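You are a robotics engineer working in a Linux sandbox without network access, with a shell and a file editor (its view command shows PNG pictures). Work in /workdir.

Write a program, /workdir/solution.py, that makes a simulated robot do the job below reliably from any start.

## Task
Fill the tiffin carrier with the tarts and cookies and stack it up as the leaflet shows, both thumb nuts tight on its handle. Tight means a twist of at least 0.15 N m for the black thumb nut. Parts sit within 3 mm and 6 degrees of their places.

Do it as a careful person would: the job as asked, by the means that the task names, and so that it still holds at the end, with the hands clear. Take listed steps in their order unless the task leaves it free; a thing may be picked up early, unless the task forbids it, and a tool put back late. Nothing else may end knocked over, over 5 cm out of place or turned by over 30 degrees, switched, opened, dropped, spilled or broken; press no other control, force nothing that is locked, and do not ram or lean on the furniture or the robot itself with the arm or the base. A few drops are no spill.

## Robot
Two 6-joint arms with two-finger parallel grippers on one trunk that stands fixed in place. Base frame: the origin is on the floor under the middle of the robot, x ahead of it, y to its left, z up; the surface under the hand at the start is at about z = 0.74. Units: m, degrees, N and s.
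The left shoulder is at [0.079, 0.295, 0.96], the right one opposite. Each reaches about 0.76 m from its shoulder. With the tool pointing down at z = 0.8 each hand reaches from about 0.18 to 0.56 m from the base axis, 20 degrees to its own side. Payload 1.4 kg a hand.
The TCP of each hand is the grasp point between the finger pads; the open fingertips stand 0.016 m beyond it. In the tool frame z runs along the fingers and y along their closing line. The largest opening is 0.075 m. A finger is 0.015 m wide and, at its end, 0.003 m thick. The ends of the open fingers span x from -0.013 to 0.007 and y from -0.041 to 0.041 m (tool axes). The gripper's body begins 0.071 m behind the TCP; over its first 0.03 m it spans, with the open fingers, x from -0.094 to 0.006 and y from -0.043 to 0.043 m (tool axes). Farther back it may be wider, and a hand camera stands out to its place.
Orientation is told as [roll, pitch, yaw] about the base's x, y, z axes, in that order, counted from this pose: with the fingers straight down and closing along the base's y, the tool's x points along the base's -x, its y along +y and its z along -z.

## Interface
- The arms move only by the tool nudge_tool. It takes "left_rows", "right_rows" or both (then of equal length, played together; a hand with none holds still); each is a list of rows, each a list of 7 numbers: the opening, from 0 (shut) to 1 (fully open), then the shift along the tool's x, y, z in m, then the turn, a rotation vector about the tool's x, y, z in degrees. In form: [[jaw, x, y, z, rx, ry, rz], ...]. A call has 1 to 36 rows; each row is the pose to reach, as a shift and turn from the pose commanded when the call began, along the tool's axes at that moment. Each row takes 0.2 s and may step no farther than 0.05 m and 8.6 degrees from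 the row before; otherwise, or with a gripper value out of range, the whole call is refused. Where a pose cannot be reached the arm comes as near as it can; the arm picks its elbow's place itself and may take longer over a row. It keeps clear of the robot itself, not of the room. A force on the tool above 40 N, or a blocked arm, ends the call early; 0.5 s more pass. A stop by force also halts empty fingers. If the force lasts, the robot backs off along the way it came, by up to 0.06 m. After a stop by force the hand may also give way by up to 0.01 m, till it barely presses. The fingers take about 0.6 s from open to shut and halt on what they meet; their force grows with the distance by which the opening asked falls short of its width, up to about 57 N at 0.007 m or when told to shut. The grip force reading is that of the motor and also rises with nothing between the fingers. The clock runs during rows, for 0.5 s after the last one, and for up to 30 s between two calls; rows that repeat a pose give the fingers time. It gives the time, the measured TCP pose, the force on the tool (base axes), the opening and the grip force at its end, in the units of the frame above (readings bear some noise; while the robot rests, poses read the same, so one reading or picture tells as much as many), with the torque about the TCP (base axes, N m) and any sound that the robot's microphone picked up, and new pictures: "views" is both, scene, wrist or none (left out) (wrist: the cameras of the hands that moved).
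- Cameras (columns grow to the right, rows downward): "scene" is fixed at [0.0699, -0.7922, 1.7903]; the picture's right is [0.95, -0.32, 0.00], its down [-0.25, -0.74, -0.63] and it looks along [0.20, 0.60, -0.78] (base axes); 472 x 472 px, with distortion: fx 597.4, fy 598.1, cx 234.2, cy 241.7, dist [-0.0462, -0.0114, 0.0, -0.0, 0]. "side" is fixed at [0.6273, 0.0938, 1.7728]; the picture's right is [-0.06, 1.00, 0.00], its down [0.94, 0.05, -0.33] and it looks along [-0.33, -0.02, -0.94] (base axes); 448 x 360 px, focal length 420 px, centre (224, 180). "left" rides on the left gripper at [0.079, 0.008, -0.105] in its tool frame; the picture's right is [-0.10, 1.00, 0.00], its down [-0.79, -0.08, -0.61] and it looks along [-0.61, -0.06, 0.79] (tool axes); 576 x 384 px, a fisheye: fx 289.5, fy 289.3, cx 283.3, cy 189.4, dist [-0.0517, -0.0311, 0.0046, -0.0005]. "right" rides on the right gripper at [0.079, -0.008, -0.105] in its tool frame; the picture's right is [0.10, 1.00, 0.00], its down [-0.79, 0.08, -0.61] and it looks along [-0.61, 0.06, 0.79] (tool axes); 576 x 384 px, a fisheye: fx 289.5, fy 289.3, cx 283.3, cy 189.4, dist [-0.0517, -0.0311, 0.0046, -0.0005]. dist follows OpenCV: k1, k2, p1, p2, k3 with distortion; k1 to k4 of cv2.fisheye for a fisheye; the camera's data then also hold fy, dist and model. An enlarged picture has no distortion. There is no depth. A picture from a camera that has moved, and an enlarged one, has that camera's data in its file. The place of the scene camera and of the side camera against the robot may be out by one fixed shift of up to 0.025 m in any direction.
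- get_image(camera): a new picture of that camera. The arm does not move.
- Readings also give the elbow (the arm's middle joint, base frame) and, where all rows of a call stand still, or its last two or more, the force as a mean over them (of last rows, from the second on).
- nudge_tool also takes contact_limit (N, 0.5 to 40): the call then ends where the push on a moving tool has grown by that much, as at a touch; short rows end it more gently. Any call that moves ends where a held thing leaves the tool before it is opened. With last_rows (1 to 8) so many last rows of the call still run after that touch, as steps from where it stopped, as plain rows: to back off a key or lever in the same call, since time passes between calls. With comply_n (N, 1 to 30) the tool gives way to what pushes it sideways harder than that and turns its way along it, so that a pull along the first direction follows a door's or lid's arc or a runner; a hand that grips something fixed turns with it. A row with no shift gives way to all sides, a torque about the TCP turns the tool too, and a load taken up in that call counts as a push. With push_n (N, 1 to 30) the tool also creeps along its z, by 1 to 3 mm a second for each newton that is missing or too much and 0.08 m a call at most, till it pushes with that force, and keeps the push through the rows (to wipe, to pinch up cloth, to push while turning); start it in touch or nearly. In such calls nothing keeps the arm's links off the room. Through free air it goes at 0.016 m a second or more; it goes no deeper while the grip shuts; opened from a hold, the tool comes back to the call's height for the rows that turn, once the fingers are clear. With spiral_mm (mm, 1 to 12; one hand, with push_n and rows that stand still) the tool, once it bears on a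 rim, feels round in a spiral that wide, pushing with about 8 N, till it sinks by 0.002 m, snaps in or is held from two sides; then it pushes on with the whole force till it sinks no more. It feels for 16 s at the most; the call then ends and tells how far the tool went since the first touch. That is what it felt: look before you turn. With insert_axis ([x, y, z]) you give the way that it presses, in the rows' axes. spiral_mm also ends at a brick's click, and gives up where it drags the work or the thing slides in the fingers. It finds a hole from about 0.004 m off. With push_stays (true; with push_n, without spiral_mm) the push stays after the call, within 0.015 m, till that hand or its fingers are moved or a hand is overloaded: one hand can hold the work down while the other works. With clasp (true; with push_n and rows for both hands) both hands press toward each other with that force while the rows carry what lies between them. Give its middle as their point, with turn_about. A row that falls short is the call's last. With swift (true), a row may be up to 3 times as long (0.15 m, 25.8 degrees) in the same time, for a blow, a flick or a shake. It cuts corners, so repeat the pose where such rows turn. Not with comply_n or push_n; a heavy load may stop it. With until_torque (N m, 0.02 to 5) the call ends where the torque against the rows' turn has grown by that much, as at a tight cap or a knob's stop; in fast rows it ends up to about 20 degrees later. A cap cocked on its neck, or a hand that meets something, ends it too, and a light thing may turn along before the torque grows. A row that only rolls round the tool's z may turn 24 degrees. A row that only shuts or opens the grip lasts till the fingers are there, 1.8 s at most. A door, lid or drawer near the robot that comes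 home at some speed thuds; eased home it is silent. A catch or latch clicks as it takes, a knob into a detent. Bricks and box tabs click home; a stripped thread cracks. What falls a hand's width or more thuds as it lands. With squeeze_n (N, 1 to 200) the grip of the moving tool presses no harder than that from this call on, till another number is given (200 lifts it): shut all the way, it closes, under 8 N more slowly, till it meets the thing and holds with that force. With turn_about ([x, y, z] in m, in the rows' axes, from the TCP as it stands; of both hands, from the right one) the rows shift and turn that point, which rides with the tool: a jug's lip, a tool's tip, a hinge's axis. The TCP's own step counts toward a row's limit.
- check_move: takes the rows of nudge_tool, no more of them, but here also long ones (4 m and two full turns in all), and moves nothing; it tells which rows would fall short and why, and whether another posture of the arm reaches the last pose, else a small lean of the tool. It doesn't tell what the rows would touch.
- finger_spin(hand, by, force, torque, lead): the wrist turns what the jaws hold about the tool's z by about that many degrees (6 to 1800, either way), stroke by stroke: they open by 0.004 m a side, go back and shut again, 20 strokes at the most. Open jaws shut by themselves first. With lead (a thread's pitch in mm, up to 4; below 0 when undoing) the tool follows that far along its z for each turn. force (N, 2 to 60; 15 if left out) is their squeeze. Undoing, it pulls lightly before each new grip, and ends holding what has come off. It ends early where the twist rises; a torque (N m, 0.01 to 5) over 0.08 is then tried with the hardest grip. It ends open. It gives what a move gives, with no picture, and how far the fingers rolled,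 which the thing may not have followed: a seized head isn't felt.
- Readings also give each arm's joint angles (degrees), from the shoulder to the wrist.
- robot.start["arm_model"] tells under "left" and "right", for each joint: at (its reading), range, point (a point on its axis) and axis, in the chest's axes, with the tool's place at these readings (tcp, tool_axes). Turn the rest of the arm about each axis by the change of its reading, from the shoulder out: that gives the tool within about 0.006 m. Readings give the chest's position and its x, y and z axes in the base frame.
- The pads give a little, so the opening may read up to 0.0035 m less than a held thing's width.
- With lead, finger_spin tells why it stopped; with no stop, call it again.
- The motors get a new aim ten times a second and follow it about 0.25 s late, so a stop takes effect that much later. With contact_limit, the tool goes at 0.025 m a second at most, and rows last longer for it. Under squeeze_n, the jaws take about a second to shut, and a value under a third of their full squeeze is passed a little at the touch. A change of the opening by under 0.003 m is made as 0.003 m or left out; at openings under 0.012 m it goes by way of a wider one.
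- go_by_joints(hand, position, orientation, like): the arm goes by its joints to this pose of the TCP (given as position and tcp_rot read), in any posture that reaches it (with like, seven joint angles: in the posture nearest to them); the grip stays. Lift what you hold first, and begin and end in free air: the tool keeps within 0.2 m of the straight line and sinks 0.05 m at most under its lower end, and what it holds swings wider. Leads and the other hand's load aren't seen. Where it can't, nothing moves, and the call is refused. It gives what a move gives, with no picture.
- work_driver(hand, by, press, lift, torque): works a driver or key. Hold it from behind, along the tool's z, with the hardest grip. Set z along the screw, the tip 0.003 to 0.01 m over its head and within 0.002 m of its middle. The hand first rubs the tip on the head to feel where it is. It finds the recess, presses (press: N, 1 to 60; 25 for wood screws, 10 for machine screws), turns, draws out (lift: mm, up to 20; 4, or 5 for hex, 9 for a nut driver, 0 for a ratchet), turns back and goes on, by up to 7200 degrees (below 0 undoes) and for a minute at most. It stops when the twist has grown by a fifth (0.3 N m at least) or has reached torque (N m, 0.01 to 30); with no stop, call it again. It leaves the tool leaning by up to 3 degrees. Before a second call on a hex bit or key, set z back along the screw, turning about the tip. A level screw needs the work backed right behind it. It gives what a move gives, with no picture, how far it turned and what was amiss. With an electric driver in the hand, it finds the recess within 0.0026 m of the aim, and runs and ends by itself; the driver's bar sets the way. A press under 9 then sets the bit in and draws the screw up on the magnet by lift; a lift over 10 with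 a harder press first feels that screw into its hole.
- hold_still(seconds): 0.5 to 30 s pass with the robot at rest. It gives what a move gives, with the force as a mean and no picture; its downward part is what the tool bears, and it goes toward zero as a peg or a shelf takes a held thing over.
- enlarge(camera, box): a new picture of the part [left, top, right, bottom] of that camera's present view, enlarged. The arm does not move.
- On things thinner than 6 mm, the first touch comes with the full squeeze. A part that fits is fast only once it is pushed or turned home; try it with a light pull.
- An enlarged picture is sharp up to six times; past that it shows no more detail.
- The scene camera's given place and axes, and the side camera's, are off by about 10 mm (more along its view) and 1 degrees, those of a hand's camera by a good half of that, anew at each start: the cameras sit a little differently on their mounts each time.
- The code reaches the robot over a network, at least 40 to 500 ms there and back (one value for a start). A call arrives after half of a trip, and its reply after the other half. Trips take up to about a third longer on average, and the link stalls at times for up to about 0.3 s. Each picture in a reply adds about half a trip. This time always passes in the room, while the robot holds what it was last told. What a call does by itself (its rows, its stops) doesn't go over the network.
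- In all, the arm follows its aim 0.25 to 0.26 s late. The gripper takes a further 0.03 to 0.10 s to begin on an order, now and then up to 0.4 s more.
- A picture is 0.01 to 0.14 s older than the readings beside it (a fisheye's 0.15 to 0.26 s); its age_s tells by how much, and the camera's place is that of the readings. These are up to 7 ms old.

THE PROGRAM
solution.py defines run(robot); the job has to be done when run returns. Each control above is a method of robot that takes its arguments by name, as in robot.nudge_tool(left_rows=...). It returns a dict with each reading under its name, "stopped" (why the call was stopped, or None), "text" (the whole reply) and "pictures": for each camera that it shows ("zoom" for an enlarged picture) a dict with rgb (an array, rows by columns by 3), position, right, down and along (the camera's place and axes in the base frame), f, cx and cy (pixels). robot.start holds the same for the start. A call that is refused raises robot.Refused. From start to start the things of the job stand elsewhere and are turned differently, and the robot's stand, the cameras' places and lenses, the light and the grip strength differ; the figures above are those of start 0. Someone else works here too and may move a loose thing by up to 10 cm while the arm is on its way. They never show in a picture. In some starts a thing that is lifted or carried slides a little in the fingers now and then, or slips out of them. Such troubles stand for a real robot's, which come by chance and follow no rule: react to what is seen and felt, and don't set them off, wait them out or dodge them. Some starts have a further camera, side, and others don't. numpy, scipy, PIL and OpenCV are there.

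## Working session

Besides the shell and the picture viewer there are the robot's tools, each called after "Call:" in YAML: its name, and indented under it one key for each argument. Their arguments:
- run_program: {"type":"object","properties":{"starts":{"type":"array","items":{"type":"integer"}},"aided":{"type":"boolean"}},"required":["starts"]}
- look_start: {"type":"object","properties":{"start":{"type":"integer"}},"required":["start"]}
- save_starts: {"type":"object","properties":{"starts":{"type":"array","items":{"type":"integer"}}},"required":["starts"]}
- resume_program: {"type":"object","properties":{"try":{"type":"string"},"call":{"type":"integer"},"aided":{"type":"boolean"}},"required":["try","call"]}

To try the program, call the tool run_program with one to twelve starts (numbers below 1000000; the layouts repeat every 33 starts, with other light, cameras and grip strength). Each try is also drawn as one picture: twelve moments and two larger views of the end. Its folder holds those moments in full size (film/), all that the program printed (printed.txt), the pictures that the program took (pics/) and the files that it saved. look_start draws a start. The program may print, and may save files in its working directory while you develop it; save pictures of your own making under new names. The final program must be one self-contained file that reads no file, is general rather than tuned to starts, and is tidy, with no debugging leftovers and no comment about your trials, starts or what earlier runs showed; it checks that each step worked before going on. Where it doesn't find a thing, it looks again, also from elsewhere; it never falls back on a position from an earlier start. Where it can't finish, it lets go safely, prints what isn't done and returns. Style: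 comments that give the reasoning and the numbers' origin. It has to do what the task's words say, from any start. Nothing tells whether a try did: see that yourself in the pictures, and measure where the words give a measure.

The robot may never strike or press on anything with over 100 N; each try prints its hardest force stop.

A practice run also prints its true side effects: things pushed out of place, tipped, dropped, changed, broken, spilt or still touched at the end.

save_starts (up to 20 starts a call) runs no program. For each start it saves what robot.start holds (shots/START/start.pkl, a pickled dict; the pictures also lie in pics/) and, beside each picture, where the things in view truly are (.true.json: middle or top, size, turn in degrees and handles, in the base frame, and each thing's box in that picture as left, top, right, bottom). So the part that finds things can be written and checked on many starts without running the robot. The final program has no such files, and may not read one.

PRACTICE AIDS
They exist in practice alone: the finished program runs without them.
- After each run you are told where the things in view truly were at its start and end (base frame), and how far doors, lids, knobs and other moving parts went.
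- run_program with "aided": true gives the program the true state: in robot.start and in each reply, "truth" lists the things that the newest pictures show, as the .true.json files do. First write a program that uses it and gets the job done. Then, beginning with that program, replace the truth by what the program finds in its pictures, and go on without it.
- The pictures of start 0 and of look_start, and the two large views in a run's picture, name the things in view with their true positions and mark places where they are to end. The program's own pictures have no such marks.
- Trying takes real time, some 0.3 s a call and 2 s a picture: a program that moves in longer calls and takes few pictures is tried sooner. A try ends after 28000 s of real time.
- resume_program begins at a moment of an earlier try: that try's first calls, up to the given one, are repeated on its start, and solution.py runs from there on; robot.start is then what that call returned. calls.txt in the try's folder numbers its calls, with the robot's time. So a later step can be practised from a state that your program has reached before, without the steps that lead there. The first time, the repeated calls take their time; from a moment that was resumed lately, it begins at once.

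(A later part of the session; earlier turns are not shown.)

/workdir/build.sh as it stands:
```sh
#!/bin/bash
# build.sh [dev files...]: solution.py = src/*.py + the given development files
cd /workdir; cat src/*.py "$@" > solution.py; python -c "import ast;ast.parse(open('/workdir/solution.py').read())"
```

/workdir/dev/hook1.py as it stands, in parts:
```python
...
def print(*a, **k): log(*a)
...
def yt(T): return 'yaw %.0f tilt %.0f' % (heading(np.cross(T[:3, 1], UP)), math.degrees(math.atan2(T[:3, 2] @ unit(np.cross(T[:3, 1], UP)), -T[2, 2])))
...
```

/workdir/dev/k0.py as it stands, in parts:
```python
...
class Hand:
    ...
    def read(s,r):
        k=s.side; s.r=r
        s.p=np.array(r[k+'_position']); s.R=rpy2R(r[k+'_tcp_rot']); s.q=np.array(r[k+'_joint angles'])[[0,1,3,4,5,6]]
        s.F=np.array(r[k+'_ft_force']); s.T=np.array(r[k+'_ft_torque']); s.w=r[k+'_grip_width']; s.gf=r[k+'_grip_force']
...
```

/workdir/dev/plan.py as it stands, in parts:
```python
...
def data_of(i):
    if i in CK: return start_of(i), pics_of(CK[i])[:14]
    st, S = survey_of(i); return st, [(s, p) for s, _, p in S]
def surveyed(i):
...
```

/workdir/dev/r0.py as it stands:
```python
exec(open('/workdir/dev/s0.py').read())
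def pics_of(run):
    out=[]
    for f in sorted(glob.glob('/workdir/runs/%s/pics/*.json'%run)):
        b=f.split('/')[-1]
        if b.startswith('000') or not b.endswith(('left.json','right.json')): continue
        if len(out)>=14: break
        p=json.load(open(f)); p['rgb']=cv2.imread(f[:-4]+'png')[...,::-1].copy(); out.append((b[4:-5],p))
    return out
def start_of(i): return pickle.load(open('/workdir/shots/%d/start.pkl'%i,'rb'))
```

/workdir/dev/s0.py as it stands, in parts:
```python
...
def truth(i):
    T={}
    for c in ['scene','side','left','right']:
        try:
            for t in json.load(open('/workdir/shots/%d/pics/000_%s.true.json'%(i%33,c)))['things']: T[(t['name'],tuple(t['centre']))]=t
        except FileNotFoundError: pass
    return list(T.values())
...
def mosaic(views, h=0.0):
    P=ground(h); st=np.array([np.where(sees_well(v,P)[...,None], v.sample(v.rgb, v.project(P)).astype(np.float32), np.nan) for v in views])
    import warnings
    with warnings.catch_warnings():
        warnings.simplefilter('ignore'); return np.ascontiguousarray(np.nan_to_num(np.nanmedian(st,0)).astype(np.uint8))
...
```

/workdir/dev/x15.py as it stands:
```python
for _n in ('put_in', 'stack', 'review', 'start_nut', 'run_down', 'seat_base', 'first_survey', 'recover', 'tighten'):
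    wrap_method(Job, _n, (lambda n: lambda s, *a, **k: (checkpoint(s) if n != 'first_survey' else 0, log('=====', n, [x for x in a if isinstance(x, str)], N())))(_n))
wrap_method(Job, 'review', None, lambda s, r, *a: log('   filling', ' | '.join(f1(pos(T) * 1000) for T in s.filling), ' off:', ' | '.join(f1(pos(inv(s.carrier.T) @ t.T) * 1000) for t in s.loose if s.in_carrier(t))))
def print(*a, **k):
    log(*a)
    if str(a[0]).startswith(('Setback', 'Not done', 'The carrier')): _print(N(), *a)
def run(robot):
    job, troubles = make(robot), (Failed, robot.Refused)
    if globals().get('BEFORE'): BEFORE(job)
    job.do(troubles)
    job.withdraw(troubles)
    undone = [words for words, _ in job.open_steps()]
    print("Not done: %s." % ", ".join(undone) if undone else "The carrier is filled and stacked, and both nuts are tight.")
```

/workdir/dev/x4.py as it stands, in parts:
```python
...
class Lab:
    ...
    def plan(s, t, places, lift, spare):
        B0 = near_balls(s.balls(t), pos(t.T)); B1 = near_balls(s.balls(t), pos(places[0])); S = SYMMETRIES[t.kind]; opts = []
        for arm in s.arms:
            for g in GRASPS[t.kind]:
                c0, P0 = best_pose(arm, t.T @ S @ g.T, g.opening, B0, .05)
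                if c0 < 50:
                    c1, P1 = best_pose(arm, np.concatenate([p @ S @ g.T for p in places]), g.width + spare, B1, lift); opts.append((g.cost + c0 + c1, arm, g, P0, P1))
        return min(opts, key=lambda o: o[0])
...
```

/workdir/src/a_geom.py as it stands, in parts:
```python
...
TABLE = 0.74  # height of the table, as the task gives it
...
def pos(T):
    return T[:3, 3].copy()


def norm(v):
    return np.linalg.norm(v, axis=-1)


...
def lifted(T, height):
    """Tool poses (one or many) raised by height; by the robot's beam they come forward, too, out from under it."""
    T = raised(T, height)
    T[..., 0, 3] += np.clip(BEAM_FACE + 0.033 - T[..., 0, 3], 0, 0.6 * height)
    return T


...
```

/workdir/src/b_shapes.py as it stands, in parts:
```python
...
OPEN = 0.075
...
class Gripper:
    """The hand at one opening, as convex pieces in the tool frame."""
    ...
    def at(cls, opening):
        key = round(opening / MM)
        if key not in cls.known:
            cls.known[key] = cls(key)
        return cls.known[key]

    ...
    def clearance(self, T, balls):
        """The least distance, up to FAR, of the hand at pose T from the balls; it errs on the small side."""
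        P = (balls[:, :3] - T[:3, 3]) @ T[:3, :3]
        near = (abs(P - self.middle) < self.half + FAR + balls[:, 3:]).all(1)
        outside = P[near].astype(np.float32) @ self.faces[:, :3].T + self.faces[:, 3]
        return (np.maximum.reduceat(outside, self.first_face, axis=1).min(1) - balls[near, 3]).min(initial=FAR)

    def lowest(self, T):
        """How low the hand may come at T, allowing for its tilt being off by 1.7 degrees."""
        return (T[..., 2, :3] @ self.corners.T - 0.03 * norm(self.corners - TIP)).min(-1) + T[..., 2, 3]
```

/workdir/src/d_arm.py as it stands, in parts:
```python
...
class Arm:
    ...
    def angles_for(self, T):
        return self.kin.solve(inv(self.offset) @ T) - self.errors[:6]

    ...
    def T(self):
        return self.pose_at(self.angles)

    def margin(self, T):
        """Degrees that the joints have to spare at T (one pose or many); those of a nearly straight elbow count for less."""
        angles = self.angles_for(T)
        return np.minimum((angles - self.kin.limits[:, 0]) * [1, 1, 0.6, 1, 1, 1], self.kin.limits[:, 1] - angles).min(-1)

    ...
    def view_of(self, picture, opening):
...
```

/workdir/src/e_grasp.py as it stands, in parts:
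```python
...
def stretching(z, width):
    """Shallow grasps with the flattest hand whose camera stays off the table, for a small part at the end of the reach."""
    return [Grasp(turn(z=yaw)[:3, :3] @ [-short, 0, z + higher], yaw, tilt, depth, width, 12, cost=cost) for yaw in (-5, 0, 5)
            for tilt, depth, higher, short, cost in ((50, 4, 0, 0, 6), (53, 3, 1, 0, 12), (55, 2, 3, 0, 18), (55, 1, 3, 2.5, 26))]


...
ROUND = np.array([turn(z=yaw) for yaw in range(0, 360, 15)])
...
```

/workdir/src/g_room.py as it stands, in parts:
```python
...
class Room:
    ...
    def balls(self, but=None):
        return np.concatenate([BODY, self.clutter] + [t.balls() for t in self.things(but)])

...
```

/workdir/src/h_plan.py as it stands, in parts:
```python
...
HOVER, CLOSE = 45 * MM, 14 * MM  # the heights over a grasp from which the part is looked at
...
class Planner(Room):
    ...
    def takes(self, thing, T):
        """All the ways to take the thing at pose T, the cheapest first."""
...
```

```bash
cd /workdir && export OMP_NUM_THREADS=1 && cat > /tmp/t.py <<'EOF'
__name__='x'; exec(open('/workdir/dev/plan.py').read())
J=surveyed(27)
for t in truth(27): print(t['name'], t['centre'], t.get('tilt'))
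for t in J.loose: print(t.name,(pos(t.T)*1000).round(), round(t.doubt,2), [round(norm(pos(t.T)[:2]-a.kin.waist[:2])*1000) for a in J.arms])
t=[t for t in J.loose if t.name=='cashew' and t.T[0,3]>.7][0]
J.loose=[x for x in J.loose if x.kind!='pastry' or x is t]
print([ (m.arm.side, round(m.cost,1), yt(m.start@m.grasp.T)) for m in J.takes(t,t.T)])
for a in J.arms:
  print(a.side,a.errors)
  for g in stretching(13.4,29.4):
    P=t.T@ROUND@g.T; m=a.margin(P); i=m.argmax(); h=Gripper.at(g.opening)
    print(yt(P[i]), m[i].round(1), a.margin(lifted(P[i],HOVER)).round(1), a.angles_for(P[i]).round(0), 'low %.1f'%((h.lowest(P[i])-TABLE)*1000), 'clear %.1f'%(h.clearance(P[i],J.balls(t))*1000))
st,P=data_of(27)
views=[J.arms[s=='right'].view_of(p,OPEN) for s,p in P]
im=mosaic(views,0.008); cv2.imwrite('/tmp/a.png',cv2.resize(im[::-1,::-1,::-1],None,fx=1.5,fy=1.5))
EOF
python /tmp/t.py
```

```text
tiffin carrier base [0.531, 0.14, 0.803] 0
green tiffin tier [0.392, 0.451, 0.755] 0
baked pineapple tart [0.36, -0.06, 0.759] 0
baked pineapple tart [0.504, 0.008, 0.759] 0
baked pineapple tart [0.332, 0.101, 0.751] 0
baked pineapple tart [0.457, -0.057, 0.759] 0
yellow tiffin tier [0.367, 0.299, 0.755] 0
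chocolate tart [0.316, 0.026, 0.751] 0
chocolate tart [0.308, -0.166, 0.751] 0
chocolate tart [0.644, 0.215, 0.751] 0
chocolate tart [0.695, 0.149, 0.751] 0
pink tiffin tier [0.648, 0.518, 0.755] 0
cashew cookie [0.442, -0.222, 0.751] 0
cashew cookie [0.632, 0.009, 0.751] 0
cashew cookie [0.705, 0.014, 0.751] 0
cashew cookie [0.322, -0.228, 0.751] 0
yellow [368. 300. 740.] 0.0 [308, 675]
green [396. 454. 740.] 0.0 [369, 825]
pink [652. 518. 740.] 0.0 [631, 1009]
lid [575. 324. 740.] 0.0 [515, 809]
handle [422. 133. 740.] 0.0 [398, 564]
nut [641.  85. 740.] 0.02 [620, 697]
nut [312. 186. 740.] 0.01 [277, 547]
chocolate [646. 213. 740.] 0.03 [592, 779]
chocolate [316.  26. 740.] 0.04 [375, 414]
pineapple [333. 102. 740.] 0.03 [337, 485]
chocolate [696. 147. 740.] 0.05 [654, 777]
chocolate [ 305. -168.  740.] 0.05 [529, 278]
cashew [ 440. -225.  740.] 0.04 [648, 387]
cashew [ 319. -231.  740.] 0.05 [591, 268]
cashew [633.   7. 740.] 0.05 [643, 649]
cashew [706.  11. 740.] 0.05 [708, 716]
pineapple [458. -58. 748.] 0.14 [536, 465]
pineapple [360. -61. 748.] 0.13 [469, 383]
pineapple [505.   7. 748.] 0.19 [533, 540]
nut [784. -70. 740.] 0.62 [813, 759]
chocolate [ 812. -408.  740.] 0.33 [1033, 760]
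chocolate [602. 660. 740.] 0.37 [650, 1102]
[]
left [ 0.17 -0.16 -0.3  -3.91 -0.71  1.36 -0.   -0.   -0.  ]
yaw -5 tilt 50 -3.6 -3.6 [ 27.  91.  14.  31. 108.  13.] low 5.3 clear 7.5
yaw -5 tilt 53 -3.6 -3.6 [ 27.  92.  14.  28. 109.  13.] low 4.0 clear 0.6
yaw -5 tilt 55 -3.6 -3.6 [ 28.  92.  14.  25. 109.  12.] low 0.7 clear -2.0
yaw -5 tilt 55 -3.6 -3.6 [ 28.  92.  14.  25. 109.  12.] low 1.2 clear -1.9
yaw 0 tilt 50 -3.6 -3.6 [ 28.  91.  14.  33. 112.  18.] low 5.3 clear 7.9
yaw 0 tilt 53 -3.6 -3.6 [ 28.  92.  14.  29. 113.  17.] low 4.0 clear 1.3
yaw 0 tilt 55 -3.6 -3.6 [ 29.  92.  14.  27. 114.  16.] low 0.7 clear -1.8
yaw 0 tilt 55 -3.6 -3.6 [ 29.  92.  14.  27. 114.  16.] low 1.2 clear -1.7
yaw 5 tilt 50 -3.6 -3.6 [ 29.  91.  14.  35. 116.  22.] low 5.3 clear 7.5
yaw 5 tilt 53 -3.6 -3.6 [ 29.  91.  14.  31. 117.  21.] low 4.0 clear 0.7
yaw 5 tilt 55 -3.6 -3.6 [ 29.  92.  14.  29. 118.  20.] low 0.7 clear -2.3
yaw 5 tilt 55 -3.6 -3.6 [ 30.  92.  14.  29. 119.  20.] low 1.2 clear -1.9
right [ 0.13 -0.1  -0.12 -0.64  0.67 -0.56 -0.    0.    0.  ]
yaw -5 tilt 50 -3.7 -3.7 [ 30.  91.  14.  32. 116.  25.] low 5.3 clear 7.5
yaw -5 tilt 53 -3.7 -3.7 [ 31.  92.  14.  28. 117.  24.] low 4.0 clear 0.6
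yaw -5 tilt 55 -3.7 -3.7 [ 31.  92.  14.  26. 118.  23.] low 0.7 clear -2.0
yaw 25 tilt 55 2.2 2.4 [25. 88. 24. 14. 90.  1.] low 1.2 clear -1.9
yaw 0 tilt 50 -3.7 -3.7 [ 30.  91.  14.  30. 112.  21.] low 5.3 clear 7.9
yaw 0 tilt 53 -3.7 -3.7 [ 30.  92.  14.  26. 113.  20.] low 4.0 clear 1.3
yaw 0 tilt 55 -3.7 -3.7 [ 30.  92.  14.  24. 114.  19.] low 0.7 clear -1.8
yaw 30 tilt 55 1.2 1.4 [24. 89. 22. 15. 85. -3.] low 1.2 clear -1.8
yaw 5 tilt 50 -3.7 -3.7 [ 29.  91.  14.  28. 107.  16.] low 5.3 clear 7.5
yaw 5 tilt 53 -3.7 -3.7 [ 29.  92.  14.  24. 108.  16.] low 4.0 clear 0.7
yaw 5 tilt 55 -3.7 -3.7 [ 29.  92.  14.  22. 109.  15.] low 0.7 clear -2.3
yaw 20 tilt 55 0.8 1.0 [26. 89. 21. 16. 95.  4.] low 1.2 clear -1.8
```

View /tmp/a.png

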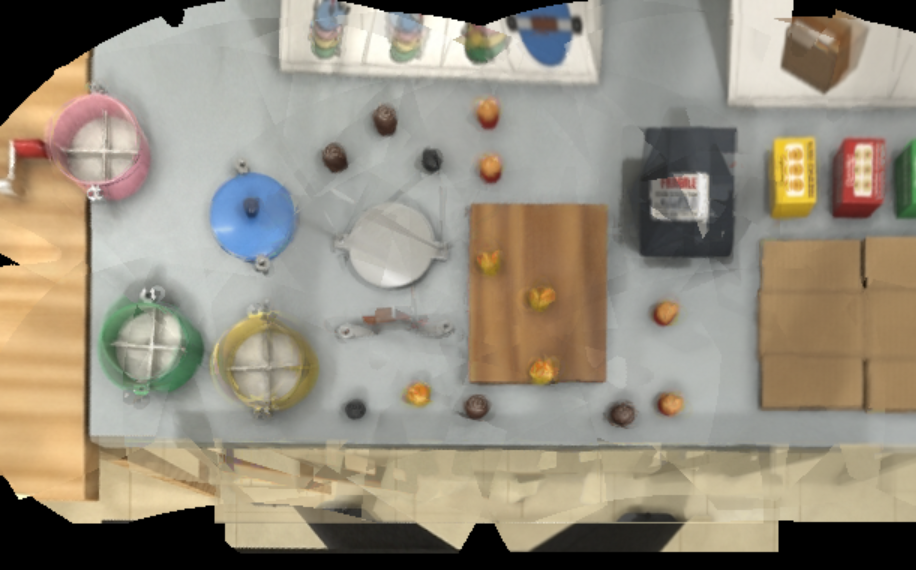

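```bash
cd /workdir && ./build.sh dev/hook0.py dev/hook1.py dev/x15.py && free -m && df -h /workdir | tail -1
```

```text
               total        used        free      shared  buff/cache   available
Mem:            3984         373        3288          13         549        3611
Swap:              0           0           0
/dev/vda        252G  5.8G   76G   8% /
```

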